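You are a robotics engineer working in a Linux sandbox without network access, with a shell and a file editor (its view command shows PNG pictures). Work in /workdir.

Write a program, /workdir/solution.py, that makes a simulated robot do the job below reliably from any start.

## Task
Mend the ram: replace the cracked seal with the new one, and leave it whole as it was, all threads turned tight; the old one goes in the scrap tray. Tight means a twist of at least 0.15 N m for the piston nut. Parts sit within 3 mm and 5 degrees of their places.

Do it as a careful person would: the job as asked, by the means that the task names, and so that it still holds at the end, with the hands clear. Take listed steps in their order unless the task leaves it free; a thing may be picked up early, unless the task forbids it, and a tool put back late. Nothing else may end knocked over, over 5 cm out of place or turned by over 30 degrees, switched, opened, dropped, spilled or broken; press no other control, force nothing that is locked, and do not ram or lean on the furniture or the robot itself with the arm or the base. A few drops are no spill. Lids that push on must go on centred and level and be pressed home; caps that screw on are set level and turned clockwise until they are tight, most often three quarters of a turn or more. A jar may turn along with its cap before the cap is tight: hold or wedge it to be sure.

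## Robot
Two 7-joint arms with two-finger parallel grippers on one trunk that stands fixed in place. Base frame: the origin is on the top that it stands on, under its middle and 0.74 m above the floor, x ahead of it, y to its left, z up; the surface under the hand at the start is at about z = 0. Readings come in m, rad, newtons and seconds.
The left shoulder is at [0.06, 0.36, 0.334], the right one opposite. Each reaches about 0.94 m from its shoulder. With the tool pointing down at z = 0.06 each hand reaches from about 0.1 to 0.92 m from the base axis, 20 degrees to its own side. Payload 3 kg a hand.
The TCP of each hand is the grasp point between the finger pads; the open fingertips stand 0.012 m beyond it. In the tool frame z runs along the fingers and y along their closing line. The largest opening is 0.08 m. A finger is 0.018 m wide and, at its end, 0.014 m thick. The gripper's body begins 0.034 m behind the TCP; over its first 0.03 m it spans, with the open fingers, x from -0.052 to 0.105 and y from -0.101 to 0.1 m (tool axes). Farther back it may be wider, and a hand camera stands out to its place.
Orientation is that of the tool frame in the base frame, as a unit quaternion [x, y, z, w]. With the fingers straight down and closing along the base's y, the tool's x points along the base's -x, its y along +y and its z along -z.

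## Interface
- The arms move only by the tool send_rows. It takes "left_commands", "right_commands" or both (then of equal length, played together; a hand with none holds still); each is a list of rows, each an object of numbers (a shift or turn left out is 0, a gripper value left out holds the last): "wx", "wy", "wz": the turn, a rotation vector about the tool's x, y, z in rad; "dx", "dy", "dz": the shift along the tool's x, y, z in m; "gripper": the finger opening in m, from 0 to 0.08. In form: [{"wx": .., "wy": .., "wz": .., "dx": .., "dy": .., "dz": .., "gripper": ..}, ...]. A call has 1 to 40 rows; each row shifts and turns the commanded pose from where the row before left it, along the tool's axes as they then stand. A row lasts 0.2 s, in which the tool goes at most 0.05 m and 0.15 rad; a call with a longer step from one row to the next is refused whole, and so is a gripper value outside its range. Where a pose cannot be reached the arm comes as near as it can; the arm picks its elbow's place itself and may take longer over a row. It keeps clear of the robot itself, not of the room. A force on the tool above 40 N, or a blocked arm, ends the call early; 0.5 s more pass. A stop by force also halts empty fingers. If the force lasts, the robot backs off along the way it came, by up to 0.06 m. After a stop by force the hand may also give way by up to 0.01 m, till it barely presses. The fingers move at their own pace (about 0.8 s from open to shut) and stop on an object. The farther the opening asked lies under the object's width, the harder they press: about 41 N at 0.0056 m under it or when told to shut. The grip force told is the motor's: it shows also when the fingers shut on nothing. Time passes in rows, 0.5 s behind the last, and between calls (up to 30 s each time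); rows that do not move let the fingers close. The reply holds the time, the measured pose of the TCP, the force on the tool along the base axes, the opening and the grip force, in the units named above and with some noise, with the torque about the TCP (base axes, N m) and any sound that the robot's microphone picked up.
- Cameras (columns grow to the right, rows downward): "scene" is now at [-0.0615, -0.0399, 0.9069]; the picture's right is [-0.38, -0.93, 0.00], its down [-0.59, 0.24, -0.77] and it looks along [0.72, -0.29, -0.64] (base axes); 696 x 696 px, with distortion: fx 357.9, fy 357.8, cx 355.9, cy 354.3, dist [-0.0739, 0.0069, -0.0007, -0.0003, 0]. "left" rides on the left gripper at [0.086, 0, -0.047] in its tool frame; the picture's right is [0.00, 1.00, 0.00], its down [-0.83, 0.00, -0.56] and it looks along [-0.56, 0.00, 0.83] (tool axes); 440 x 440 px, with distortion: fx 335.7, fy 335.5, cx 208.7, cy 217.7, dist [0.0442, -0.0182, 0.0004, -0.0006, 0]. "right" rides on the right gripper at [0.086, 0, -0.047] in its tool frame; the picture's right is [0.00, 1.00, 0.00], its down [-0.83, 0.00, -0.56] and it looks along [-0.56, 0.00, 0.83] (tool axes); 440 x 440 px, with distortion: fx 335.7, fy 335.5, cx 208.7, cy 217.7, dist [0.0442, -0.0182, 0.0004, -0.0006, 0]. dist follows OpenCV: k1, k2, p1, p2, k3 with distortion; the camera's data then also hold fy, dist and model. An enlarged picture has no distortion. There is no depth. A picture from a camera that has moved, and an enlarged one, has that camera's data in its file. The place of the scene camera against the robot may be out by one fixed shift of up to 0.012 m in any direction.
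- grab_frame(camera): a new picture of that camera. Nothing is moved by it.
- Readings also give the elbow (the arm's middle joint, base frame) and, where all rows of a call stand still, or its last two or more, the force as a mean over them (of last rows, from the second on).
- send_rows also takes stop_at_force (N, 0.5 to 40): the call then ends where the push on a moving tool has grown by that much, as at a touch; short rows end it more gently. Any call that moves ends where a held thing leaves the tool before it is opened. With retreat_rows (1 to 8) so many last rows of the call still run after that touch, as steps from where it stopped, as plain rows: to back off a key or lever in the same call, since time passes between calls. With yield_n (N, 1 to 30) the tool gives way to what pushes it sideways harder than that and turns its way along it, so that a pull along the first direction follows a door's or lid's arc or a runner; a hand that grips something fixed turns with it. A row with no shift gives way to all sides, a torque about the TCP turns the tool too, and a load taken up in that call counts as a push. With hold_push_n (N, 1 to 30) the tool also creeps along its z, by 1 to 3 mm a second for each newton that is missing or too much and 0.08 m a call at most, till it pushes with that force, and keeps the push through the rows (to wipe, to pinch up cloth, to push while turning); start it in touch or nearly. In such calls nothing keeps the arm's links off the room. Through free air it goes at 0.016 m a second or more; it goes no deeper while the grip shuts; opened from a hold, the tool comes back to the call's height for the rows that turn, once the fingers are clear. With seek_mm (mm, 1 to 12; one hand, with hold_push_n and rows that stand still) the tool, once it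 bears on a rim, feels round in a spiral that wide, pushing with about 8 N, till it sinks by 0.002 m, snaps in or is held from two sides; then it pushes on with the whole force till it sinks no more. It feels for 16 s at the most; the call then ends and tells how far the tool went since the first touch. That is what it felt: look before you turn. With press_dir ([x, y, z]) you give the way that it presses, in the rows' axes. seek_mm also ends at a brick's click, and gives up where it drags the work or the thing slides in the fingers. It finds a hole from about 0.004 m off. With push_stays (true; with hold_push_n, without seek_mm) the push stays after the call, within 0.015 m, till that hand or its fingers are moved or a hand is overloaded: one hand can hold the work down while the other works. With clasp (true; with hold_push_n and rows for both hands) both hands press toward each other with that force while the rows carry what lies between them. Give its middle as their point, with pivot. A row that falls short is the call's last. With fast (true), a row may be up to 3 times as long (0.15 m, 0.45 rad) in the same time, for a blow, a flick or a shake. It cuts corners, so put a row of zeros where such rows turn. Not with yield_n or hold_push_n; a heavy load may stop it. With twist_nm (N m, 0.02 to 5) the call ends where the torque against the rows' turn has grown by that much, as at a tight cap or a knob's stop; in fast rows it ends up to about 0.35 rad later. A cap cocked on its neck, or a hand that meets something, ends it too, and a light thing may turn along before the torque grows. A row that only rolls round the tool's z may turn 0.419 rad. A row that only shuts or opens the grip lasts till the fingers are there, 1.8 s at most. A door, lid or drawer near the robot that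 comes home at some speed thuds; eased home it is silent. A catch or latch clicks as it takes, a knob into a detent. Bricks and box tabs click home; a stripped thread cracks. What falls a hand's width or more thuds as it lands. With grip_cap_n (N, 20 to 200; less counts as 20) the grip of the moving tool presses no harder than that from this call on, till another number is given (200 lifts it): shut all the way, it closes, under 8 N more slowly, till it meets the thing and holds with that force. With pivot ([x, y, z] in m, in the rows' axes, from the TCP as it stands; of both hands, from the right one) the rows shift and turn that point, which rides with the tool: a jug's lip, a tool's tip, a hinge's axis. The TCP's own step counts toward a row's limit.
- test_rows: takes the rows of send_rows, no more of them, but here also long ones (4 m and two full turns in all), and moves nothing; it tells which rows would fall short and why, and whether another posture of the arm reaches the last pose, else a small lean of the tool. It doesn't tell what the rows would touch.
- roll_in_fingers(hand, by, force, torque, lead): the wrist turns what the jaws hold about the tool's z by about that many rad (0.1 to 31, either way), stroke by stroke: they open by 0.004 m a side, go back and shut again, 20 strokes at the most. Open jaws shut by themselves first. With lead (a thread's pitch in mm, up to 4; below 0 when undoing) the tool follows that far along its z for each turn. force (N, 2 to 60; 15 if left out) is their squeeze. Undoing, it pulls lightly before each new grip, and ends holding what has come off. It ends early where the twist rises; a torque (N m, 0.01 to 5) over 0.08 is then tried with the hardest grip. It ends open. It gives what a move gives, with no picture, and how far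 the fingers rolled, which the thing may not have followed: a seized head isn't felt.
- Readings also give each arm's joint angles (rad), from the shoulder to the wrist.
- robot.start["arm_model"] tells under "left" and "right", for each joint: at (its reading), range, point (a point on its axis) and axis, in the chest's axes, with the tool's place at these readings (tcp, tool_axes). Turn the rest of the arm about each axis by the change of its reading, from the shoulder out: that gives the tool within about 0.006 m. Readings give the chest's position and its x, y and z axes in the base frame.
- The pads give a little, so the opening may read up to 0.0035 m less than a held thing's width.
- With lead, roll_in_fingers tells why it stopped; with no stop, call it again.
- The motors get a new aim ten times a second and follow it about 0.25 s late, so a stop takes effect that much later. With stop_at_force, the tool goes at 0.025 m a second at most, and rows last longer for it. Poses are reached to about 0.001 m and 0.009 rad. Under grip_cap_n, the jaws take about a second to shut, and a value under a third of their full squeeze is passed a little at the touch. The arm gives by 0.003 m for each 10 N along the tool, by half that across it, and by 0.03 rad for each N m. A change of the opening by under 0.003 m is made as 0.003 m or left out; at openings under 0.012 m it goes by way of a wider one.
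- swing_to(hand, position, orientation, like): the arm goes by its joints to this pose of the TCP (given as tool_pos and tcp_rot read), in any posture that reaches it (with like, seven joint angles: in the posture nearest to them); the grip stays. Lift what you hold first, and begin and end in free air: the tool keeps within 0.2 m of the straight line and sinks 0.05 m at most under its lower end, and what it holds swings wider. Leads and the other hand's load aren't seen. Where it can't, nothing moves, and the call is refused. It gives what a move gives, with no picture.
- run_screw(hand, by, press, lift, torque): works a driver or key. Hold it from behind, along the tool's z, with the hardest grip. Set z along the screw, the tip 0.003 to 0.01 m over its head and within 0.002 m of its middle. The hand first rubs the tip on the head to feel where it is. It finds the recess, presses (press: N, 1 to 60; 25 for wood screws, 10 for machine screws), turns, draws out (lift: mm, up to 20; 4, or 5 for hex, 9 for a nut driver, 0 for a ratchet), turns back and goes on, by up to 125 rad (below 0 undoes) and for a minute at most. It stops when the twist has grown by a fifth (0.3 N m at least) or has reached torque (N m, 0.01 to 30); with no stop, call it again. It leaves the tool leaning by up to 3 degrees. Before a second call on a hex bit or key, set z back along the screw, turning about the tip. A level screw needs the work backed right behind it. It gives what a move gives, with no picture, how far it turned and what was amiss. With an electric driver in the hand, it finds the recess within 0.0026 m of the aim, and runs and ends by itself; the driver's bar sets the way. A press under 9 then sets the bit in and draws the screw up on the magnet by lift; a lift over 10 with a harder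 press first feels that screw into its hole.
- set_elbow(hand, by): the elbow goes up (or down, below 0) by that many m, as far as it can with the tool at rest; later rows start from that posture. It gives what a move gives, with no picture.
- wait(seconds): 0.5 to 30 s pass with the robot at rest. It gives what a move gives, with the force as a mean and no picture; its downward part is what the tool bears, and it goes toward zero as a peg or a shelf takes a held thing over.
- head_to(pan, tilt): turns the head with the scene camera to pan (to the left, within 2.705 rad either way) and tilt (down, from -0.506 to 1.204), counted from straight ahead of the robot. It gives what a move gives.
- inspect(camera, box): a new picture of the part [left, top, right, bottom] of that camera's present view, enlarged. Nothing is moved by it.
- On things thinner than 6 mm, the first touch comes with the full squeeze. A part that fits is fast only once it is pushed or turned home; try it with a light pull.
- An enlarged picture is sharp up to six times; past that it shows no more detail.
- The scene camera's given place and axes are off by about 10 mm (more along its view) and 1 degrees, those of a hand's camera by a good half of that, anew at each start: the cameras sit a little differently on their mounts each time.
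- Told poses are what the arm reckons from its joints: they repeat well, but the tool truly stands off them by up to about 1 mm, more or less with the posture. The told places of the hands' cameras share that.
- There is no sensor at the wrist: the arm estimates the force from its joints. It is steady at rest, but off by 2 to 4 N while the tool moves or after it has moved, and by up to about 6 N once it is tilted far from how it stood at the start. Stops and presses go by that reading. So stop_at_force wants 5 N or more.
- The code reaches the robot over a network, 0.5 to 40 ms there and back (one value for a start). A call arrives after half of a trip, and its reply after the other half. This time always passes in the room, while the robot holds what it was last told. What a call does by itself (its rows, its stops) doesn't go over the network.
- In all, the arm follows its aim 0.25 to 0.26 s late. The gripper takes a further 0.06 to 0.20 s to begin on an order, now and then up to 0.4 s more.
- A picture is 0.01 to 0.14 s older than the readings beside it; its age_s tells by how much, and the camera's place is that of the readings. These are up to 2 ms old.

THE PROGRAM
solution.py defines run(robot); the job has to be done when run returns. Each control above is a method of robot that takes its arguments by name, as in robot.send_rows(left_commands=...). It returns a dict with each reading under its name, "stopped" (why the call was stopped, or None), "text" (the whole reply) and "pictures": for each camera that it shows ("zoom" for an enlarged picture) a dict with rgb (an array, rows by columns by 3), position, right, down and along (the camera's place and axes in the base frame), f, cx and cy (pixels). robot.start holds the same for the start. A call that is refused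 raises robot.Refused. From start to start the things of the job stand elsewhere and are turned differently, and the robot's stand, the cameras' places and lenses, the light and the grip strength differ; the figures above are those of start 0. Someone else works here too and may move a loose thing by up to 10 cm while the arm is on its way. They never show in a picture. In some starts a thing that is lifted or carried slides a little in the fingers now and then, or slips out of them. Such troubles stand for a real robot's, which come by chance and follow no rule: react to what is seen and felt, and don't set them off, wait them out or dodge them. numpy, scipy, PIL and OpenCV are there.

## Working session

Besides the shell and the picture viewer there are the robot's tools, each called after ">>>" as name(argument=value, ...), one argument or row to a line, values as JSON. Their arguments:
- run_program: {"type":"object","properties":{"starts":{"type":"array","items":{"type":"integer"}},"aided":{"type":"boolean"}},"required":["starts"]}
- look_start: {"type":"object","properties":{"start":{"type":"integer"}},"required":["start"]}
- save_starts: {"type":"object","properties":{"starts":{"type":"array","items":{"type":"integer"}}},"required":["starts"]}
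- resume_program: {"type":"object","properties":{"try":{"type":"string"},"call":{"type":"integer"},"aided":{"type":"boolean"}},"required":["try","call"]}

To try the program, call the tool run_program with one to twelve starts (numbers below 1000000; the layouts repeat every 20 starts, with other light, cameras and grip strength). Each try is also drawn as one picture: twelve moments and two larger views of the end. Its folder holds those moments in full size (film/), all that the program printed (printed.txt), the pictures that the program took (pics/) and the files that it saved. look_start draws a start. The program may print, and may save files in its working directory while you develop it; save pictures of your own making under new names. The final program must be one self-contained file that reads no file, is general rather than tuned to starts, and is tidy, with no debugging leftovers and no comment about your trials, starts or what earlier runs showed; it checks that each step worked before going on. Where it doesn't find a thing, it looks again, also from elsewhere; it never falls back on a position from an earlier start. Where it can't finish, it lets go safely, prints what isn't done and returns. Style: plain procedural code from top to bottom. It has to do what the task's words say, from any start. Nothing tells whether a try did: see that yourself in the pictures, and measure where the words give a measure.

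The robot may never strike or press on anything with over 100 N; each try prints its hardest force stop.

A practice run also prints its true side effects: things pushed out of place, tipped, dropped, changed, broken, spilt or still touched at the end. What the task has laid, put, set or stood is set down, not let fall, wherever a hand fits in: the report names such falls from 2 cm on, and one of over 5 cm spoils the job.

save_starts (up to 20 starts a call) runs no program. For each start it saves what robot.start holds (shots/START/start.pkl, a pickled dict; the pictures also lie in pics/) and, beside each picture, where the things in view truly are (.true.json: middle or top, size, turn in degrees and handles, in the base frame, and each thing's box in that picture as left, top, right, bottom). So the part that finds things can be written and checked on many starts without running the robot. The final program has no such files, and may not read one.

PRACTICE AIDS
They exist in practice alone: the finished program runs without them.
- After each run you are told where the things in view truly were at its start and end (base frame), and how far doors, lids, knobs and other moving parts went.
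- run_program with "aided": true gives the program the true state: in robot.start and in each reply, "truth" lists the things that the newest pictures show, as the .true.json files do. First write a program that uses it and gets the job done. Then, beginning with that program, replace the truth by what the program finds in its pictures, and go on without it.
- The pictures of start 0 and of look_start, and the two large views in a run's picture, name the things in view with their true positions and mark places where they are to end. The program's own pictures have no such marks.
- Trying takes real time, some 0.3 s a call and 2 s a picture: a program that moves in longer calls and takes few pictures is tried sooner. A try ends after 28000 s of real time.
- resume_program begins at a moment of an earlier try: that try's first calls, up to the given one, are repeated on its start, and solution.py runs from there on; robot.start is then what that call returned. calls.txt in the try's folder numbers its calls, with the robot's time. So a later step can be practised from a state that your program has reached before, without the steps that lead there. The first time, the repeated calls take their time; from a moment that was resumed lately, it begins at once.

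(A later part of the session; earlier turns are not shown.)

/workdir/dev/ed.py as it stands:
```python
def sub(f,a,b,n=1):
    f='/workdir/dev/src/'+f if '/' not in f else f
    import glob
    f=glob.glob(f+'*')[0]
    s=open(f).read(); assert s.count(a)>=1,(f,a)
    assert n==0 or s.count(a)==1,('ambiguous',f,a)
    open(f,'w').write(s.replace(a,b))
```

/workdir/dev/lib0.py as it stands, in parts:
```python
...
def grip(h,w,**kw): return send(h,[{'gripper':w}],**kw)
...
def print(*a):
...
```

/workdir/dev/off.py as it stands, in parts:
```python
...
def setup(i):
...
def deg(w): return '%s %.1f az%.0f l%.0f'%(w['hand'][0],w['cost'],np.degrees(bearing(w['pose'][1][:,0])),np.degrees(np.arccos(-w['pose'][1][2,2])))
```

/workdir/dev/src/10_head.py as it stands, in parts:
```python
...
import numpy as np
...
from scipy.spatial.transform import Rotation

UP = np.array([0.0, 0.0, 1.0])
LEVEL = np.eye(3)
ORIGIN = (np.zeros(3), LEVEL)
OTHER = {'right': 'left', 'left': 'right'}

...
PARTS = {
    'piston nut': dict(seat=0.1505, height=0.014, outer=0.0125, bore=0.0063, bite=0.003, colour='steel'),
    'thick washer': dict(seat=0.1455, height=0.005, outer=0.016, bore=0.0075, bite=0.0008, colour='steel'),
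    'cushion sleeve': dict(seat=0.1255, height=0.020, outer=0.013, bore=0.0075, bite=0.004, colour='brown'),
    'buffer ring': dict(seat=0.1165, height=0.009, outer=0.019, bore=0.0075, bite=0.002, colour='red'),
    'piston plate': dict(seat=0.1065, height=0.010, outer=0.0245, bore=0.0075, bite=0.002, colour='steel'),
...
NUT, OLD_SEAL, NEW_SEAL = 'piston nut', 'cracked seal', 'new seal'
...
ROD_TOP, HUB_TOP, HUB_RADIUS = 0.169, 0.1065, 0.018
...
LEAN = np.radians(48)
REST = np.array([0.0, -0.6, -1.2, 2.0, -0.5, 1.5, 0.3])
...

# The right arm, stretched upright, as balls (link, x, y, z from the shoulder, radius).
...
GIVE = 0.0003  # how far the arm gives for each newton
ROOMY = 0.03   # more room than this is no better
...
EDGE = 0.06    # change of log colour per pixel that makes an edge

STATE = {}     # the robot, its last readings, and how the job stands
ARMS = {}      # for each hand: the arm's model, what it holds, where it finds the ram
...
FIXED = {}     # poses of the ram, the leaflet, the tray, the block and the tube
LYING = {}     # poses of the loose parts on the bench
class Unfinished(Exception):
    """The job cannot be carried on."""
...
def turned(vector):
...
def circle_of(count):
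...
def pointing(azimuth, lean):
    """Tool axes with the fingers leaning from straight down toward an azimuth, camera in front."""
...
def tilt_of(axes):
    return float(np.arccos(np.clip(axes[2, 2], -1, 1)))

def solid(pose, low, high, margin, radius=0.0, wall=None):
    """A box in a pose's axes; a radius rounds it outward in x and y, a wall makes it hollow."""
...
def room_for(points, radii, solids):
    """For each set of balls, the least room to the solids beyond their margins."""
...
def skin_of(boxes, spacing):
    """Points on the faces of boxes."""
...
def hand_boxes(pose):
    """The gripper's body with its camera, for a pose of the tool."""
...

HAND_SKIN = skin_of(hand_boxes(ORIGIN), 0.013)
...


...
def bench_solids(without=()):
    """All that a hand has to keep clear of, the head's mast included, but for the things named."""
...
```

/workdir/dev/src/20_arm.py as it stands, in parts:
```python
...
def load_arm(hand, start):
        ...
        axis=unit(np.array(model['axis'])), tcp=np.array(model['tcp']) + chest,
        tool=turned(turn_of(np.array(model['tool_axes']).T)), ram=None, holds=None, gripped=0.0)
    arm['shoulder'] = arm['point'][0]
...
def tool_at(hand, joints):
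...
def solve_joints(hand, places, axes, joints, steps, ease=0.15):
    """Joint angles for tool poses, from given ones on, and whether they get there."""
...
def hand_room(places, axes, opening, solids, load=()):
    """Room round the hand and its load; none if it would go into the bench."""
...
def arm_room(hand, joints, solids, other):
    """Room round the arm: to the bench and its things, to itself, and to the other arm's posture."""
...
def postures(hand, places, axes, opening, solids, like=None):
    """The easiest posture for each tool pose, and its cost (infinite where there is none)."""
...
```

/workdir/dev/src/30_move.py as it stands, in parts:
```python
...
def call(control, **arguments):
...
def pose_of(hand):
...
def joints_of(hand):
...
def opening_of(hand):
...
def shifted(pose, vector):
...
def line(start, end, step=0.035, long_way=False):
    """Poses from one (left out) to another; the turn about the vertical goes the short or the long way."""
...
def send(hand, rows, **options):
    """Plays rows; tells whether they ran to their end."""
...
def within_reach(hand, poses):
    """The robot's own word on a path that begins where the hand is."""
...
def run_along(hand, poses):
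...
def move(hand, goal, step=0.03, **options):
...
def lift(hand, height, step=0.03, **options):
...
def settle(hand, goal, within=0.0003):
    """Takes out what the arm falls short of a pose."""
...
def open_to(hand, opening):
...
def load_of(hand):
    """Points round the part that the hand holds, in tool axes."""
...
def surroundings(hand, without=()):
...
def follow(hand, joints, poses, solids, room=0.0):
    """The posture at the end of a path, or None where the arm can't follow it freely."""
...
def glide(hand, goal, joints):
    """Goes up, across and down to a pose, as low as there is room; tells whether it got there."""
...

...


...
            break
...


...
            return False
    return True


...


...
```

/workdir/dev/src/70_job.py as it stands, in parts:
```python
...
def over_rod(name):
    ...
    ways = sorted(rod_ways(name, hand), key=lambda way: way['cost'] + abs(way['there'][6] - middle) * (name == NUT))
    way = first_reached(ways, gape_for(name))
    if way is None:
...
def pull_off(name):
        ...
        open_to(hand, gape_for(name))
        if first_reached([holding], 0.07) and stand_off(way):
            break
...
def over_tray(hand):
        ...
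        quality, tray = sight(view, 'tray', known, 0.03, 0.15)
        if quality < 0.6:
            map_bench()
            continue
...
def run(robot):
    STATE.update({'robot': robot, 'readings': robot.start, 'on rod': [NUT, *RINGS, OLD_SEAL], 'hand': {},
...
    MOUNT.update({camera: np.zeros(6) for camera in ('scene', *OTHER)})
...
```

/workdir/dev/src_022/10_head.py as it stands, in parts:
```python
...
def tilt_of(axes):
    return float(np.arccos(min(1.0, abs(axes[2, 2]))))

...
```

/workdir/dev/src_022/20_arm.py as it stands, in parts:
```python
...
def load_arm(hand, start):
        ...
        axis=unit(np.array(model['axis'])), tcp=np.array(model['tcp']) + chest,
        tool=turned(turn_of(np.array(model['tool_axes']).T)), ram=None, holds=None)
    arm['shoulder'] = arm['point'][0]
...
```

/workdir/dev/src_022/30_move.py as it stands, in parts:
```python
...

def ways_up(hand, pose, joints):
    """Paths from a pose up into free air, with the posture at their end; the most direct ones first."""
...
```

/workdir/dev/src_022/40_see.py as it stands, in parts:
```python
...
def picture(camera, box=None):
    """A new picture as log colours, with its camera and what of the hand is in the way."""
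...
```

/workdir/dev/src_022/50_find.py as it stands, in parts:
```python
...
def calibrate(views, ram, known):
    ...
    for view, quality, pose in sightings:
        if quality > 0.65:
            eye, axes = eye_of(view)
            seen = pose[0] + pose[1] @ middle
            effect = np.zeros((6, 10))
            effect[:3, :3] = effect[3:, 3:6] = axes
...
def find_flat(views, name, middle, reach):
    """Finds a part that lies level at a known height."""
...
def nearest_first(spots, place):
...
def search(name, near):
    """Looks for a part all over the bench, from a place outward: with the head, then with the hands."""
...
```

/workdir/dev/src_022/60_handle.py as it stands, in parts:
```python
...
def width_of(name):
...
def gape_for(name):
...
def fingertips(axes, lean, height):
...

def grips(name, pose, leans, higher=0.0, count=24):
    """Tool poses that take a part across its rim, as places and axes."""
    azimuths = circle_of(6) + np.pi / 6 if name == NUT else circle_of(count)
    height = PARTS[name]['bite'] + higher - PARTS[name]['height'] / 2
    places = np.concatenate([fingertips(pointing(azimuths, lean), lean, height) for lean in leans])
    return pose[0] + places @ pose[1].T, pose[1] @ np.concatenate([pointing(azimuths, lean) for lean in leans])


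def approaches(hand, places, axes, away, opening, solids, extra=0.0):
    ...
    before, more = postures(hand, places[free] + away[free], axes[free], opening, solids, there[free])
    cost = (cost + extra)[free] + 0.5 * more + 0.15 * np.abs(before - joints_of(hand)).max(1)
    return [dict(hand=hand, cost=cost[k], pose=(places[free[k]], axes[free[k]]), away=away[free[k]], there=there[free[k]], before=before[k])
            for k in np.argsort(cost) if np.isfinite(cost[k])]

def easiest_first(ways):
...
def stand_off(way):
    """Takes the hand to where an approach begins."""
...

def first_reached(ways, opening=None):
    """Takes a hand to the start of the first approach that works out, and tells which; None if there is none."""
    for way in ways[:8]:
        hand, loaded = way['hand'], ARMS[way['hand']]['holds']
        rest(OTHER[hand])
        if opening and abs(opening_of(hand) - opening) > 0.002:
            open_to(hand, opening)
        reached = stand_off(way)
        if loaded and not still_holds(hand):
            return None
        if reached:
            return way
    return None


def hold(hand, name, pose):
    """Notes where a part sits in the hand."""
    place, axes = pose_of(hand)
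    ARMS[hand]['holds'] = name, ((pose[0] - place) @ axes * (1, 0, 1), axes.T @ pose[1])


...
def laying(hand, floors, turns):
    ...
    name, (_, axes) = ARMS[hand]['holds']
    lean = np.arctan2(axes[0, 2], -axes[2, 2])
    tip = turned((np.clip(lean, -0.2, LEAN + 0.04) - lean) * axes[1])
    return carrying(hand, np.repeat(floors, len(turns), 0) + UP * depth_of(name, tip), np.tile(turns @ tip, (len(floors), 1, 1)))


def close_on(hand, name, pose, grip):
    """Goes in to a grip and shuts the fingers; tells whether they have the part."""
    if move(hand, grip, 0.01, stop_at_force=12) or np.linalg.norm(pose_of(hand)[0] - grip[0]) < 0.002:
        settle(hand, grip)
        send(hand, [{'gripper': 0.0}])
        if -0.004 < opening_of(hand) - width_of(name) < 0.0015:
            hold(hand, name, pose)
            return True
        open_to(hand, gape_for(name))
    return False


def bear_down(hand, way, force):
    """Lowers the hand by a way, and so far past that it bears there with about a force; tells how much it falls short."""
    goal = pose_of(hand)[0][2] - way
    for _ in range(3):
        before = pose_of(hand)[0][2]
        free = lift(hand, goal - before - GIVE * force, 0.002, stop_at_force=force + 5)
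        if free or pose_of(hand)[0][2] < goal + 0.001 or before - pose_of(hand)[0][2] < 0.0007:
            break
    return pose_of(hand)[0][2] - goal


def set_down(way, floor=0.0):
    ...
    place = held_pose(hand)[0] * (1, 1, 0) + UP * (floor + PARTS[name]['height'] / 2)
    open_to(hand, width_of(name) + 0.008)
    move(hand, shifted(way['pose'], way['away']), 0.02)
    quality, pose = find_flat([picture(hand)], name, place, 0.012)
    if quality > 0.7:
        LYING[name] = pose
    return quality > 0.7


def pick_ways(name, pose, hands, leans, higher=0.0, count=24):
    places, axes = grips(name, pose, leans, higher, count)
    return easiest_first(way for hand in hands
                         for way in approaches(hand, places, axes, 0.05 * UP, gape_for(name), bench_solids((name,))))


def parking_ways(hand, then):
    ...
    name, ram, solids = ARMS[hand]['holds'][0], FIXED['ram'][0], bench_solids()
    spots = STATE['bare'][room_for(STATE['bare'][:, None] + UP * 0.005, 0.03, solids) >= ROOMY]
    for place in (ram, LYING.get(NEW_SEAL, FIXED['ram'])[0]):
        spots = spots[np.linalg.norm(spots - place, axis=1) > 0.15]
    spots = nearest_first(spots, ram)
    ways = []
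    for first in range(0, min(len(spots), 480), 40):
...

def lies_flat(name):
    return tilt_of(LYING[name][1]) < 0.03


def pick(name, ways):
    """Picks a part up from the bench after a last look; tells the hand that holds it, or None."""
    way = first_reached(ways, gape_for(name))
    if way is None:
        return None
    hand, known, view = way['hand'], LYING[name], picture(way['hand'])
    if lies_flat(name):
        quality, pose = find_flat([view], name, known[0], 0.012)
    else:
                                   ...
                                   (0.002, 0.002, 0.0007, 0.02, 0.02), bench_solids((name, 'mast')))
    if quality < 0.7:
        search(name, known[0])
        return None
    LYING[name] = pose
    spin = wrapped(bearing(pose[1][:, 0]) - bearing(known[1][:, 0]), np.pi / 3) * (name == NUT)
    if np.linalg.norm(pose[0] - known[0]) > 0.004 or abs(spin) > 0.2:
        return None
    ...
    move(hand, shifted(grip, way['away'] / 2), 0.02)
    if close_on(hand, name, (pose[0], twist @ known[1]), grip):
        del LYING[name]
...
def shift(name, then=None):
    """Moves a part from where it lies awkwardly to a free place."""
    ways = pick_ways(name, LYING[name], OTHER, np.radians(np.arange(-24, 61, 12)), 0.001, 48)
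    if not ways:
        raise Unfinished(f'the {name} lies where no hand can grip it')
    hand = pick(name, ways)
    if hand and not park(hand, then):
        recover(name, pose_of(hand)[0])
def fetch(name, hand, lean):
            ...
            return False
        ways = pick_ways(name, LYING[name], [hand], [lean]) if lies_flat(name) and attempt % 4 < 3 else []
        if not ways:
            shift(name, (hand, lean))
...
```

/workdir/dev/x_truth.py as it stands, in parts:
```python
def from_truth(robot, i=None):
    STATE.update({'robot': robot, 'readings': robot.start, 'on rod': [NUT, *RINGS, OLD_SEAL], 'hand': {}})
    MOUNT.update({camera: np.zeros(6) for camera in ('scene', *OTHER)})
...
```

View /workdir/v/a.png

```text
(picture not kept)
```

View /workdir/v/b.png

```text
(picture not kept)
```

```bash
cd /workdir && cp -r dev/src dev/src_022 && cat > /tmp/e1.py <<'E'
exec(open('/workdir/dev/ed.py').read())
import re
f='/workdir/dev/src/30_move.py'; s=open(f).read()
a=s.index('def ways_up('); 
s=s[:a]+'''def room_in(hand, joints, solids):
    """Room round the arm, the hand and its load in some postures."""
    return np.minimum(hand_room(*tool_at(hand, joints), opening_of(hand), solids, load_of(hand)),
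                      arm_room(hand, joints, solids, joints_of(OTHER[hand])) + 0.015)


def way_up(hand, pose, joints, solids):
    """A path straight up from a pose till there is room to swing, and the posture at its end."""
    path, top = [pose], joints
    for height in (0.03, 0.06, 0.1, 0.15):
        longer = [pose] + line(pose, shifted(pose, UP * height))
        end = follow(hand, joints, longer, solids) if room_in(hand, top[None], solids)[0] < ROOMY else None
        if end is None:
            break
        path, top = longer, end
    return path, top


def passable(hand, start, end, solids):
    """Whether the joints can go straight from one posture to another; near a tight end less room will do."""
    for step in (0.25, 0.03):
        joints = np.linspace(start, end, int(np.abs(end - start).max() / step) + 3)
        rooms, places = room_in(hand, joints, solids), tool_at(hand, joints)[0]
        needs = [rooms[k] - 0.002 + 0.1 * np.linalg.norm(places - places[k], axis=1) for k in (0, -1)]
        if (rooms < np.minimum(SWING_ROOM, np.minimum(*needs))).any():
            return False
    return True


def waypoints(hand, start, end, solids):
    """Free postures above and beside the straight way of the joints."""
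    random = STATE['random']
    joints = start + np.clip(random.uniform(-0.4, 1.4, (160, 1)), 0, 1) * (end - start)
    places, axes = tool_at(hand, joints)
    offsets = random.uniform(0.2, 1, (160, 1)) * (random.normal(0, 0.13, (160, 3)) + UP * 0.3)
    joints = solve_joints(hand, places + offsets, turned(random.normal(0, 0.15, (160, 3))) @ axes, joints, 10)[0]
    return joints[room_in(hand, joints, solids) > SWING_ROOM + 0.004]


def route(hand, start, end, solids):
    """Postures by way of which the joints get freely from one posture to another; none if there is no way."""
    if passable(hand, start, end, solids):
        return [end]
    nodes = np.vstack([start, end, waypoints(hand, start, end, solids)])
    places, cleared = tool_at(hand, nodes)[0], set()
    costs = 0.1 + np.linalg.norm(places[:, None] - places, axis=2) + 0.15 * np.linalg.norm(nodes[:, None] - nodes, axis=2)
    for _ in range(300):
        following = dijkstra(costs, indices=1, return_predecessors=True)[1]
        if following[0] < 0:
            break
        path = [0]
        while path[-1] != 1:
            path.append(following[path[-1]])
        for one, other in zip(path, path[1:]):
            if (one, other) not in cleared and not passable(hand, nodes[one], nodes[other], solids):
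                costs[one, other] = costs[other, one] = np.inf
                break
            cleared.add((one, other))
        else:
            return list(nodes[path[1:]])
    return []


def swing_through(hand, stations):
    """Goes by the joints through some postures, in legs so short that the arm takes them straight."""
    for end in stations:
        start = joints_of(hand)
        for joints in np.linspace(start, end, int(np.max(np.abs(end - start) / LEG)) + 2)[1:]:
            place, axes = (value[0] for value in tool_at(hand, joints))
            try:
                if call('swing_to', hand=hand, position=place.tolist(), like=joints.tolist(),
                        orientation=Rotation.from_matrix(axes).as_quat().tolist())['stopped']:
                    return False
            except STATE['robot'].Refused:
                return False
    return bool(stations)


def swing(hand, goal, joints):
    """Goes up, over by the joints and down to a pose; tells whether it got there."""
    load, solids = ARMS[hand]['holds'], surroundings(hand) + [BENCH]
    coming, top = way_up(hand, goal, joints, solids)
    for _ in range(2):
        leaving, _ = way_up(hand, pose_of(hand), joints_of(hand), solids)
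        if len(leaving) > 1 and within_reach(hand, leaving):
            run_along(hand, leaving)
        if load and not still_holds(hand):
            break
        if swing_through(hand, route(hand, joints_of(hand), top, solids)):
            path = [pose_of(hand), *coming[::-1]]
            return len(coming) == 1 or (within_reach(hand, path) and run_along(hand, path))
    return False


def travel(hand, goal, joints):
    """Takes the hand to a pose, in about the given posture; tells whether it got there."""
    load = ARMS[hand]['holds']
    return glide(hand, goal, joints) or ((not load or still_holds(hand)) and swing(hand, goal, joints))


def rest(hand):
    """Takes the arm off to its side, out of the work and out of the head's view."""
    for _ in range(4):
        if np.abs(joints_of(hand) - REST).max() < 0.1 or swing(hand, tuple(value[0] for value in tool_at(hand, REST)), REST):
            return
        lift(hand, 0.05, stop_at_force=10)
    raise Unfinished(f'the {hand} arm finds no way to its side')


def still_holds(hand):
    if STATE['readings'][hand + '_grasp_force'] < 8 or opening_of(hand) < max(0.003, ARMS[hand]['gripped'] - 0.005):
        ARMS[hand]['holds'] = None
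    return ARMS[hand]['holds'] is not None
'''
open(f,'w').write(s)
sub('10','from scipy.spatial.transform','from scipy.sparse.csgraph import dijkstra\nfrom scipy.spatial.transform')
sub('10',"REST = np.array([0.0, -0.6, -1.2, 2.0, -0.5, 1.5, 0.3])\n","REST = np.array([0.0, -0.6, -1.2, 2.0, -0.5, 1.5, 0.3])\nLEG = np.array([0.6, 0.6, 0.8, 0.6, 1.1, 0.9, 2.0])  # how far each joint goes in one swing\n")
sub('10',"ROOMY = 0.03   # more room than this is no better\n","ROOMY = 0.03   # more room than this is no better\nSWING_ROOM = 0.02\n")
sub('10',"np.arccos(min(1.0, abs(axes[2, 2])))","np.arccos(np.clip(axes[2, 2], -1, 1))")
sub('10',"HAND_SKIN = skin_of(hand_boxes(ORIGIN), 0.013)\n","HAND_SKIN = skin_of(hand_boxes(ORIGIN), 0.013)\nBENCH = solid(ORIGIN, (-2, -2, -1), (2, 2, 0), 0.0)\n")
sub('20',"ram=None, holds=None)","ram=None, holds=None, gripped=0.0)")
sub('70',"'hand': {}})","'hand': {},\n                  'kept free': [], 'random': np.random.default_rng(0)})")
E
python /tmp/e1.py; grep -n "rise(\|ways_up\|ready_posture" dev/src/*.py; cat dev/x_truth.py; cat dev/t14.py | head -40
```

```text
def from_truth(robot, i=None):
    STATE.update({'robot': robot, 'readings': robot.start, 'on rod': [NUT, *RINGS, OLD_SEAL], 'hand': {}})
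    MOUNT.update({camera: np.zeros(6) for camera in ('scene', *OTHER)})
    for hand in OTHER: load_arm(hand, robot.start)
    d = {t['name']: t for t in robot.start['truth']}
    P = lambda t: (np.array(t.get('centre', t.get('top'))) * [1, 1, 0], turned(UP * np.radians(t['yaw'])))
    FIXED['ram'] = P(d['piston nut']); FIXED['tray'] = P(d['ram scrap']); c, R = P(d['leaflet']); FIXED['leaflet'] = (c - R @ [0, 0.0965, 0], R)
    for h in OTHER: ARMS[h]['ram'] = FIXED['ram']
exec(open('/workdir/dev/off.py').read())
def deg(w): return '%.1f az%.0f l%.0f'%(w['cost'],np.degrees(bearing(w['pose'][1][:,0])),np.degrees(np.arccos(-w['pose'][1][2,2])))
for i in map(int,sys.argv[1:]):
    world(i); LYING.clear(); M,F,W,P=pickle.load(open(f'dev/cal{i}.pkl','rb')); MOUNT.update(M); FIXED.update(F); WOOD.update(W)
    v=shot(sorted(glob.glob(f'ds/{i}/s*.pkl'))[0]); t=time.time()
    for h in OTHER: ARMS[h]['ram']=P[h]
    spots=bench_spots(v,0.03); STATE['bare']=spots[colour_shares(v,'wood',grid_round(np.zeros(3),0.06,0.01),spots)>0.9]
    LYING[NEW_SEAL]=pickle.load(open(f'dev/seal{i}.pkl','rb')); STATE['hand']={}
    choose_hands(); print(i,P['right'][0][:2],STATE['hand'][NUT],STATE['hand'][NEW_SEAL],len(STATE['bare']),end=' ')
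    costs=[]
    for n in [NUT]+RINGS:
        h=STATE['hand'][n]; w=rod_ways(n,h)[0]; STATE['readings'][h+'_joint angles']=w['before']
        s=seated(n,P[h]); pl,ax=w['pose']; ARMS[h]['holds']=(n,((s[0]-pl)@ax,ax.T@s[1])); STATE['on rod'].remove(n)
        p=parking_ways(h,None)[0]; LYING[n]=(p['pose'][0]+p['pose'][1]@ARMS[h]['holds'][1][0],LEVEL); ARMS[h]['holds']=None
        costs.append('%.1f/%.1f'%(w['cost'],p['cost']))
    for h in OTHER: STATE['readings'][h+'_joint angles']=REST
    pp=pulling_pairs(); print(*costs,'| pull',len(pp),*(['%.1f'%pp[0]['cost'],pp[0]['holding']['hand'],deg(pp[0]['holding']),'/',deg(pp[0]['pull'])] if pp else []),end=' ')
    try: g=tray_grip(); print('| tray',g[0],round(np.degrees(g[1])),end=' ')
    except Unfinished as e: print(e)
    w=pick_ways(NEW_SEAL,LYING[NEW_SEAL],OTHER,np.radians((0,25,48))); w2=pick_ways(NEW_SEAL,LYING[NEW_SEAL],OTHER,np.radians((0,25,48)),0.003,48)
    print('| seal',len(w),w and (w[0]['hand'],deg(w[0])),len(w2),w2 and deg(w2[0]),round(time.time()-t))
```

```bash
cd /workdir && cat > /tmp/e2.py <<'E'
exec(open('/workdir/dev/ed.py').read())
sub('30',"""        leaving, _ = way_up(hand, pose_of(hand), joints_of(hand), solids)
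        if len(leaving) > 1 and within_reach(hand, leaving):
            run_along(hand, leaving)
        if load and not still_holds(hand):
            break
        if swing_through(hand, route(hand, joints_of(hand), top, solids)):
""","""        leaving, _ = way_up(hand, pose_of(hand), joints_of(hand), solids)
        if len(leaving) > 1 and not has_lost(hand, load) and within_reach(hand, leaving):
            run_along(hand, leaving)
        if not has_lost(hand, load) and swing_through(hand, route(hand, joints_of(hand), top, solids)):
""")
sub('30',"((not load or still_holds(hand)) and swing(hand, goal, joints))","(not has_lost(hand, load) and swing(hand, goal, joints))")
open('/workdir/dev/src/30_move.py','a').write('''

def has_lost(hand, load):
    return load is not None and not still_holds(hand)
''')

sub('60','''def grips(name, pose, leans, higher=0.0, count=24):
    """Tool poses that take a part across its rim, as places and axes."""
    azimuths = circle_of(6) + np.pi / 6 if name == NUT else circle_of(count)
    height = PARTS[name]['bite'] + higher - PARTS[name]['height'] / 2
    places = np.concatenate([fingertips(pointing(azimuths, lean), lean, height) for lean in leans])
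    return pose[0] + places @ pose[1].T, pose[1] @ np.concatenate([pointing(azimuths, lean) for lean in leans])
''','''def grips(name, pose, leans, count=24):
    """Tool poses that take a part across its rim, as places and axes; the nut's are square to its flats."""
    azimuths = circle_of(6 if name == NUT and count <= 24 else count) + np.pi / 6
    height = PARTS[name]['bite'] - PARTS[name]['height'] / 2
    places = np.concatenate([fingertips(pointing(azimuths, lean), lean, height) for lean in leans])
    return pose[0] + places @ pose[1].T, pose[1] @ np.concatenate([pointing(azimuths, lean) for lean in leans])


def tipping(axis):
    """For a part's axis in tool axes: how far it stays tipped when the hand leans all it can on the bench."""
    lean = np.arctan2(axis[..., 0], -axis[..., 2])
    return np.clip(lean, -0.43, LEAN + 0.04) - lean
''')
sub('60','''    return [dict(hand=hand, cost=cost[k], pose=(places[free[k]], axes[free[k]]), away=away[free[k]], there=there[free[k]], before=before[k])
            for k in np.argsort(cost) if np.isfinite(cost[k])]''','''    return [dict(hand=hand, cost=cost[k], pose=(places[free[k]], axes[free[k]]), away=away[free[k]], opening=opening,
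                 there=there[free[k]], before=before[k]) for k in np.argsort(cost) if np.isfinite(cost[k])]''')
sub('60','''    cost = (cost + extra)[free] + 0.5 * more + 0.15 * np.abs(before - joints_of(hand)).max(1)
''','''    cost = (cost + extra)[free] + 0.5 * more + (0.5 if ARMS[hand]['holds'] else 0.15) * np.abs(before - joints_of(hand)).max(1)
''')
sub('60','''def first_reached(ways, opening=None):
    """Takes a hand to the start of the first approach that works out, and tells which; None if there is none."""
    for way in ways[:8]:
        hand, loaded = way['hand'], ARMS[way['hand']]['holds']
        rest(OTHER[hand])
        if opening and abs(opening_of(hand) - opening) > 0.002:
            open_to(hand, opening)
        reached = stand_off(way)
        if loaded and not still_holds(hand):
            return None
        if reached:
            return way
    return None


def hold(hand, name, pose):
    """Notes where a part sits in the hand."""
    place, axes = pose_of(hand)
    ARMS[hand]['holds'] = name, ((pose[0] - place) @ axes * (1, 0, 1), axes.T @ pose[1])
''','''def first_reached(ways):
    """Takes a hand to the start of the first approach that works out, and tells which; None if there is none."""
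    for _ in range(8):
        if not ways:
            break
        way = ways[0]
        hand, load = way['hand'], ARMS[way['hand']]['holds']
        rest(OTHER[hand])
        if not load and abs(opening_of(hand) - way['opening']) > 0.002:
            open_to(hand, way['opening'])
        reached = stand_off(way)
        if has_lost(hand, load):
            break
        if reached:
            return way
        ways = [other for other in ways if other['hand'] != hand or np.abs(other['before'] - way['before']).max() > 0.3]
    return None


def hold(hand, name, pose):
    """Notes where a part sits in the hand. Taken across its rim it is centred; of a ring, either face may be its top."""
    place, axes = pose_of(hand)
    offset, turn = (pose[0] - place) @ axes, axes.T @ pose[1]
    offset[1] *= abs(offset[1]) > 0.01
    ARMS[hand].update(holds=(name, (offset, turn @ FLIP if name != NUT and turn[2, 2] > 0 else turn)), gripped=opening_of(hand))
''')
sub('60','''    lean = np.arctan2(axes[0, 2], -axes[2, 2])
    tip = turned((np.clip(lean, -0.2, LEAN + 0.04) - lean) * axes[1])
''','''    tip = turned(tipping(axes[:, 2]) * axes[1])
''')
sub('60','''def close_on(hand, name, pose, grip):
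    """Goes in to a grip and shuts the fingers; tells whether they have the part."""
    if move(hand, grip, 0.01, stop_at_force=12) or np.linalg.norm(pose_of(hand)[0] - grip[0]) < 0.002:
        settle(hand, grip)
        send(hand, [{'gripper': 0.0}])
        if -0.004 < opening_of(hand) - width_of(name) < 0.0015:
            hold(hand, name, pose)
            return True
        open_to(hand, gape_for(name))
    return False
''','''def close_on(hand, name, pose, grip, anyhow=False):
    """Goes in to a grip and shuts the fingers; tells whether they have the part, squarely or anyhow."""
    gape = opening_of(hand)
    if move(hand, grip, 0.01, stop_at_force=12) or np.linalg.norm(pose_of(hand)[0] - grip[0]) < 0.002:
        settle(hand, grip)
        send(hand, [{'gripper': 0.0}])
        if 0.003 < opening_of(hand) < gape - 0.006 if anyhow else -0.004 < opening_of(hand) - width_of(name) < 0.0015:
            hold(hand, name, pose)
            return True
        open_to(hand, gape)
    return False
''')
sub('60','''    """Lowers the hand by a way, and so far past that it bears there with about a force; tells how much it falls short."""
    goal = pose_of(hand)[0][2] - way
    for _ in range(3):
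        before = pose_of(hand)[0][2]
        free = lift(hand, goal - before - GIVE * force, 0.002, stop_at_force=force + 5)
        if free or pose_of(hand)[0][2] < goal + 0.001 or before - pose_of(hand)[0][2] < 0.0007:
            break
    return pose_of(hand)[0][2] - goal
''','''    """Lowers the hand by a way, bears there with about a force and eases off; tells how much it fell short."""
    goal = pose_of(hand)[0][2] - way
    for _ in range(3):
        before = pose_of(hand)[0][2] - goal
        free = lift(hand, -before - GIVE * force, 0.002, stop_at_force=min(40, 1.5 * force + 4))
        short = pose_of(hand)[0][2] - goal
        if free:
            lift(hand, short + GIVE * force)
        if free or short < 0.001 or before - short < 0.0007:
            break
    return short
''')
sub('60',"    open_to(hand, width_of(name) + 0.008)\n    move(hand, shifted(way['pose'], way['away']), 0.02)\n    quality, pose = find_flat([picture(hand)], name, place, 0.012)\n",
"""    upright = tilt_of(held_pose(hand)[1]) < 0.8
    open_to(hand, opening_of(hand) + 0.01)
    move(hand, shifted(way['pose'], way['away']), 0.02)
    quality, pose = find_flat([picture(hand)], name, place, 0.012) if upright else (0.0, None)
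""")
sub('60',"    if quality > 0.7:\n        LYING[name] = pose\n    return quality > 0.7\n","    if quality > 0.65:\n        LYING[name] = pose\n    return quality > 0.65\n")
sub('60','''def pick_ways(name, pose, hands, leans, higher=0.0, count=24):
    places, axes = grips(name, pose, leans, higher, count)
    return easiest_first(way for hand in hands
                         for way in approaches(hand, places, axes, 0.05 * UP, gape_for(name), bench_solids((name,))))
''','''def square_ways(name, hand, lean):
    """Ways to take a part that lies flat so that it sits level in a hand that leans so."""
    if tilt_of(LYING[name][1]) > 0.03:
        return []
    return approaches(hand, *grips(name, LYING[name], [lean]), 0.05 * UP, gape_for(name), bench_solids((name,)))


def loose_ways(name):
    """Ways to take a part however it lies, across its rim or by its wall; those that can right it come first."""
    (place, turn), outer, bore = LYING[name], PARTS[name]['outer'], PARTS[name]['bore']
    faces = [grips(name, (place + UP * 0.001, face), np.radians(np.arange(-24, 73, 12)), 48) for face in (turn, turn @ FLIP)]
    places, axes = map(np.concatenate, zip(*faces))
    axis = turn[:, 2] @ axes
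    extra = 6 * np.abs(tipping(axis if name == NUT else -axis * np.sign(axis[:, 2:])))
    kinds = [(0.0, 2 * outer + 0.014, 0.0)] + [(side * (outer + bore) / 2, 0.021, 1.0) for side in (1, -1) if bore > HUB_RADIUS]
    return easiest_first(way for hand in OTHER for aside, gape, doubt in kinds for way in approaches(
        hand, places + aside * axes[:, :, 1], axes, 0.05 * UP, gape, bench_solids((name,)), extra + doubt))
''')
sub('60','''    spots = STATE['bare'][room_for(STATE['bare'][:, None] + UP * 0.005, 0.03, solids) >= ROOMY]
    for place in (ram, LYING.get(NEW_SEAL, FIXED['ram'])[0]):
        spots = spots[np.linalg.norm(spots - place, axis=1) > 0.15]
    spots = nearest_first(spots, ram)
''','''    spots = STATE['bare'][room_for(STATE['bare'][:, None] + UP * 0.01, 0.025, solids + STATE['kept free']) > 0.025]
    spots = nearest_first(spots[(np.linalg.norm(spots - ram, axis=1) > 0.14) & (spots[:, 0] > 0.1)], ram)
''')
sub('60','''def lies_flat(name):
    return tilt_of(LYING[name][1]) < 0.03


def pick(name, ways):
    """Picks a part up from the bench after a last look; tells the hand that holds it, or None."""
    way = first_reached(ways, gape_for(name))
''','''def pick(name, ways, anyhow=False):
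    """Picks a part up from the bench after a last look; tells the hand that holds it, or None."""
    way = first_reached(ways)
''')
sub('60',"    if lies_flat(name):\n","    if tilt_of(known[1]) < 0.03:\n")
sub('60',"    if quality < 0.7:\n        search(name, known[0])","    if quality < 0.6:\n        search(name, known[0])")
sub('60',"np.pi / 3) * (name == NUT)\n    if np.linalg.norm(pose[0] - known[0]) > 0.004","np.pi / 3) * (name == NUT and not anyhow)\n    if np.linalg.norm(pose[0] - known[0]) > 0.004")
sub('60',"    if close_on(hand, name, (pose[0], twist @ known[1]), grip):","    if close_on(hand, name, (pose[0], twist @ known[1]), grip, anyhow):")
sub('60','''    ways = pick_ways(name, LYING[name], OTHER, np.radians(np.arange(-24, 61, 12)), 0.001, 48)
    if not ways:
        raise Unfinished(f'the {name} lies where no hand can grip it')
    hand = pick(name, ways)
''','''    ways = loose_ways(name)
    if not ways:
        raise Unfinished(f'the {name} lies where no hand can grip it')
    hand = pick(name, ways, anyhow=True)
''')
sub('60',"        ways = pick_ways(name, LYING[name], [hand], [lean]) if lies_flat(name) and attempt % 4 < 3 else []\n","        ways = square_ways(name, hand, lean) if attempt % 4 < 3 else []\n")
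sub('10',"ORIGIN = (np.zeros(3), LEVEL)\n","FLIP = np.diag([1.0, -1.0, -1.0])\nORIGIN = (np.zeros(3), LEVEL)\n")
sub('70',"first_reached(ways, gape_for(name))","first_reached(ways)")
sub('70',"first_reached([holding], 0.07)","first_reached([holding])")
E
python /tmp/e2.py; cat > dev/t22.py <<'E'
exec(open('/workdir/dev/off.py').read())
import functools
for i in map(int,sys.argv[1:]):
    setup(i); STATE.update({'kept free':[], 'random':np.random.default_rng(0)})
    for h in OTHER: STATE['readings'][h+'_joint angles']=REST; p,a=tool_at(h,REST); STATE['readings'][h+'_tool_pos']=p[0]; STATE['readings'][h+'_tcp_rot']=Rotation.from_matrix(a[0]).as_quat()
    t=time.time(); W=loose_ways(NEW_SEAL); t1=time.time()-t
    print(i,LYING[NEW_SEAL][0],round(np.degrees(tilt_of(LYING[NEW_SEAL][1]))),len(W),f'{t1:.0f}s',[deg(w)+' o%.0f'%(1000*w['opening']) for w in W[:3]])
    for w in W[:2]:
        h=w['hand']; STATE['readings'][h+'_opening']=w['opening']; solids=surroundings(h)+[BENCH]; t=time.time()
        coming,top=way_up(h,shifted(w['pose'],w['away']),w['before'],solids); r=route(h,REST,top,solids)
        print('    up %.2f'%(coming[-1][0][2]),'room %.3f'%room_in(h,top[None],solids)[0],top,len(r),[tool_at(h,q)[0][0] for q in r[:-1]],'%.1fs'%(time.time()-t))
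E
python dev/t22.py 4 11 14 16 7 17 6 1
```

```text
4 [ 0.055 -0.138  0.018] 29 44 4s ['l 4.7 az162 l32 o21', 'l 5.1 az157 l32 o21', 'l 5.6 az164 l44 o21']
    up 0.11 room 0.030 [ 1.473  0.305 -0.044  2.299  0.689  0.895  0.586] 2 [array([ 0.197, -0.095,  0.273])] 0.2s
    up 0.11 room 0.030 [ 1.466  0.339 -0.038  2.228  0.557  0.989  0.615] 2 [array([ 0.096, -0.081,  0.271])] 0.2s
11 [ 0.132 -0.007  0.016] 25 23 5s ['r 4.6 az116 l35 o65', 'l 4.6 az126 l35 o21', 'l 4.9 az-24 l17 o65']
    up 0.18 room 0.030 [ 1.428 -0.323 -0.     2.929  1.546  0.307  1.083] 1 [] 0.1s
    up 0.18 room 0.030 [ 1.335  0.07  -0.047  2.388  0.318  1.249  0.182] 2 [array([0.126, 0.006, 0.27 ])] 0.2s
14 [ 0.078 -0.1    0.016] 23 95 5s ['l 2.4 az149 l37 o65', 'l 2.7 az168 l42 o65', 'l 2.8 az163 l40 o65']
    up 0.14 room 0.030 [ 1.398  0.293 -0.036  2.221  0.54   1.142  0.471] 2 [array([ 0.124, -0.056,  0.219])] 0.1s
    up 0.18 room 0.030 [ 1.368  0.069 -0.049  2.471  0.99   0.93   0.454] 2 [array([0.138, 0.82 , 0.463])] 0.2s
16 [0.172 0.01  0.013] 18 144 5s ['l 2.0 az116 l31 o65', 'r 2.4 az116 l31 o65', 'r 2.4 az-139 l27 o65']
    up 0.11 room 0.030 [ 1.196  0.189 -0.007  2.467  0.196  1.018 -0.042] 2 [array([0.171, 0.098, 0.301])] 0.2s
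    up 0.11 room 0.030 [ 1.333  0.044 -0.094  2.734  1.45   0.471  0.96 ] 1 [] 0.0s
7 [ 0.171 -0.012  0.017] 27 213 9s ['r 1.0 az-133 l29 o65', 'l 1.0 az-133 l29 o65', 'r 1.0 az-128 l27 o65']
    up 0.08 room 0.030 [ 1.202  0.18  -0.07   2.607  0.63   0.776 -0.166] 2 [array([ 0.188, -0.031,  0.134])] 0.2s
    up 0.08 room 0.030 [ 1.243  0.197 -0.077  2.593  0.884  0.689  1.125] 1 [] 0.0s
17 [ 0.153 -0.076  0.014] 18 585 7s ['l 1.2 az85 l25 o65', 'l 1.2 az-162 l28 o65', 'l 1.2 az-154 l28 o65']
    up 0.08 room 0.030 [ 1.294  0.372  0.007  2.276  0.222  0.9   -0.485] 2 [array([ 0.144, -0.033,  0.282])] 0.2s
    up 0.11 room 0.030 [ 1.297  0.251 -0.063  2.392  0.63   0.839  0.999] 2 [array([0.123, 0.02 , 0.28 ])] 0.2s
6 [ 0.611 -0.007  0.016] 23 84 8s ['l 1.6 az27 l23 o65', 'r 1.6 az27 l23 o65', 'l 1.7 az89 l13 o65']
    up 0.11 room 0.030 [ 0.568  0.636 -0.059  1.781  0.644  0.778 -2.587] 2 [array([0.594, 0.113, 0.309])] 0.2s
    up 0.11 room 0.030 [ 0.581  0.815  0.066  1.4   -0.266  1.288 -2.898] 1 [] 0.0s
1 [ 0.348 -0.018  0.013] 20 1209 5s ['r 1.2 az-44 l17 o65', 'l 1.2 az136 l17 o65', 'r 1.2 az136 l17 o65']
    up 0.07 room 0.030 [ 0.868  0.339  0.     2.343 -0.007  0.757 -1.505] 2 [array([ 0.34 , -0.098,  0.121])] 0.1s
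    up 0.07 room 0.030 [ 1.203  0.332 -0.289  2.428  0.907  0.491 -0.66 ] 2 [array([0.346, 0.044, 0.177])] 0.1s
```

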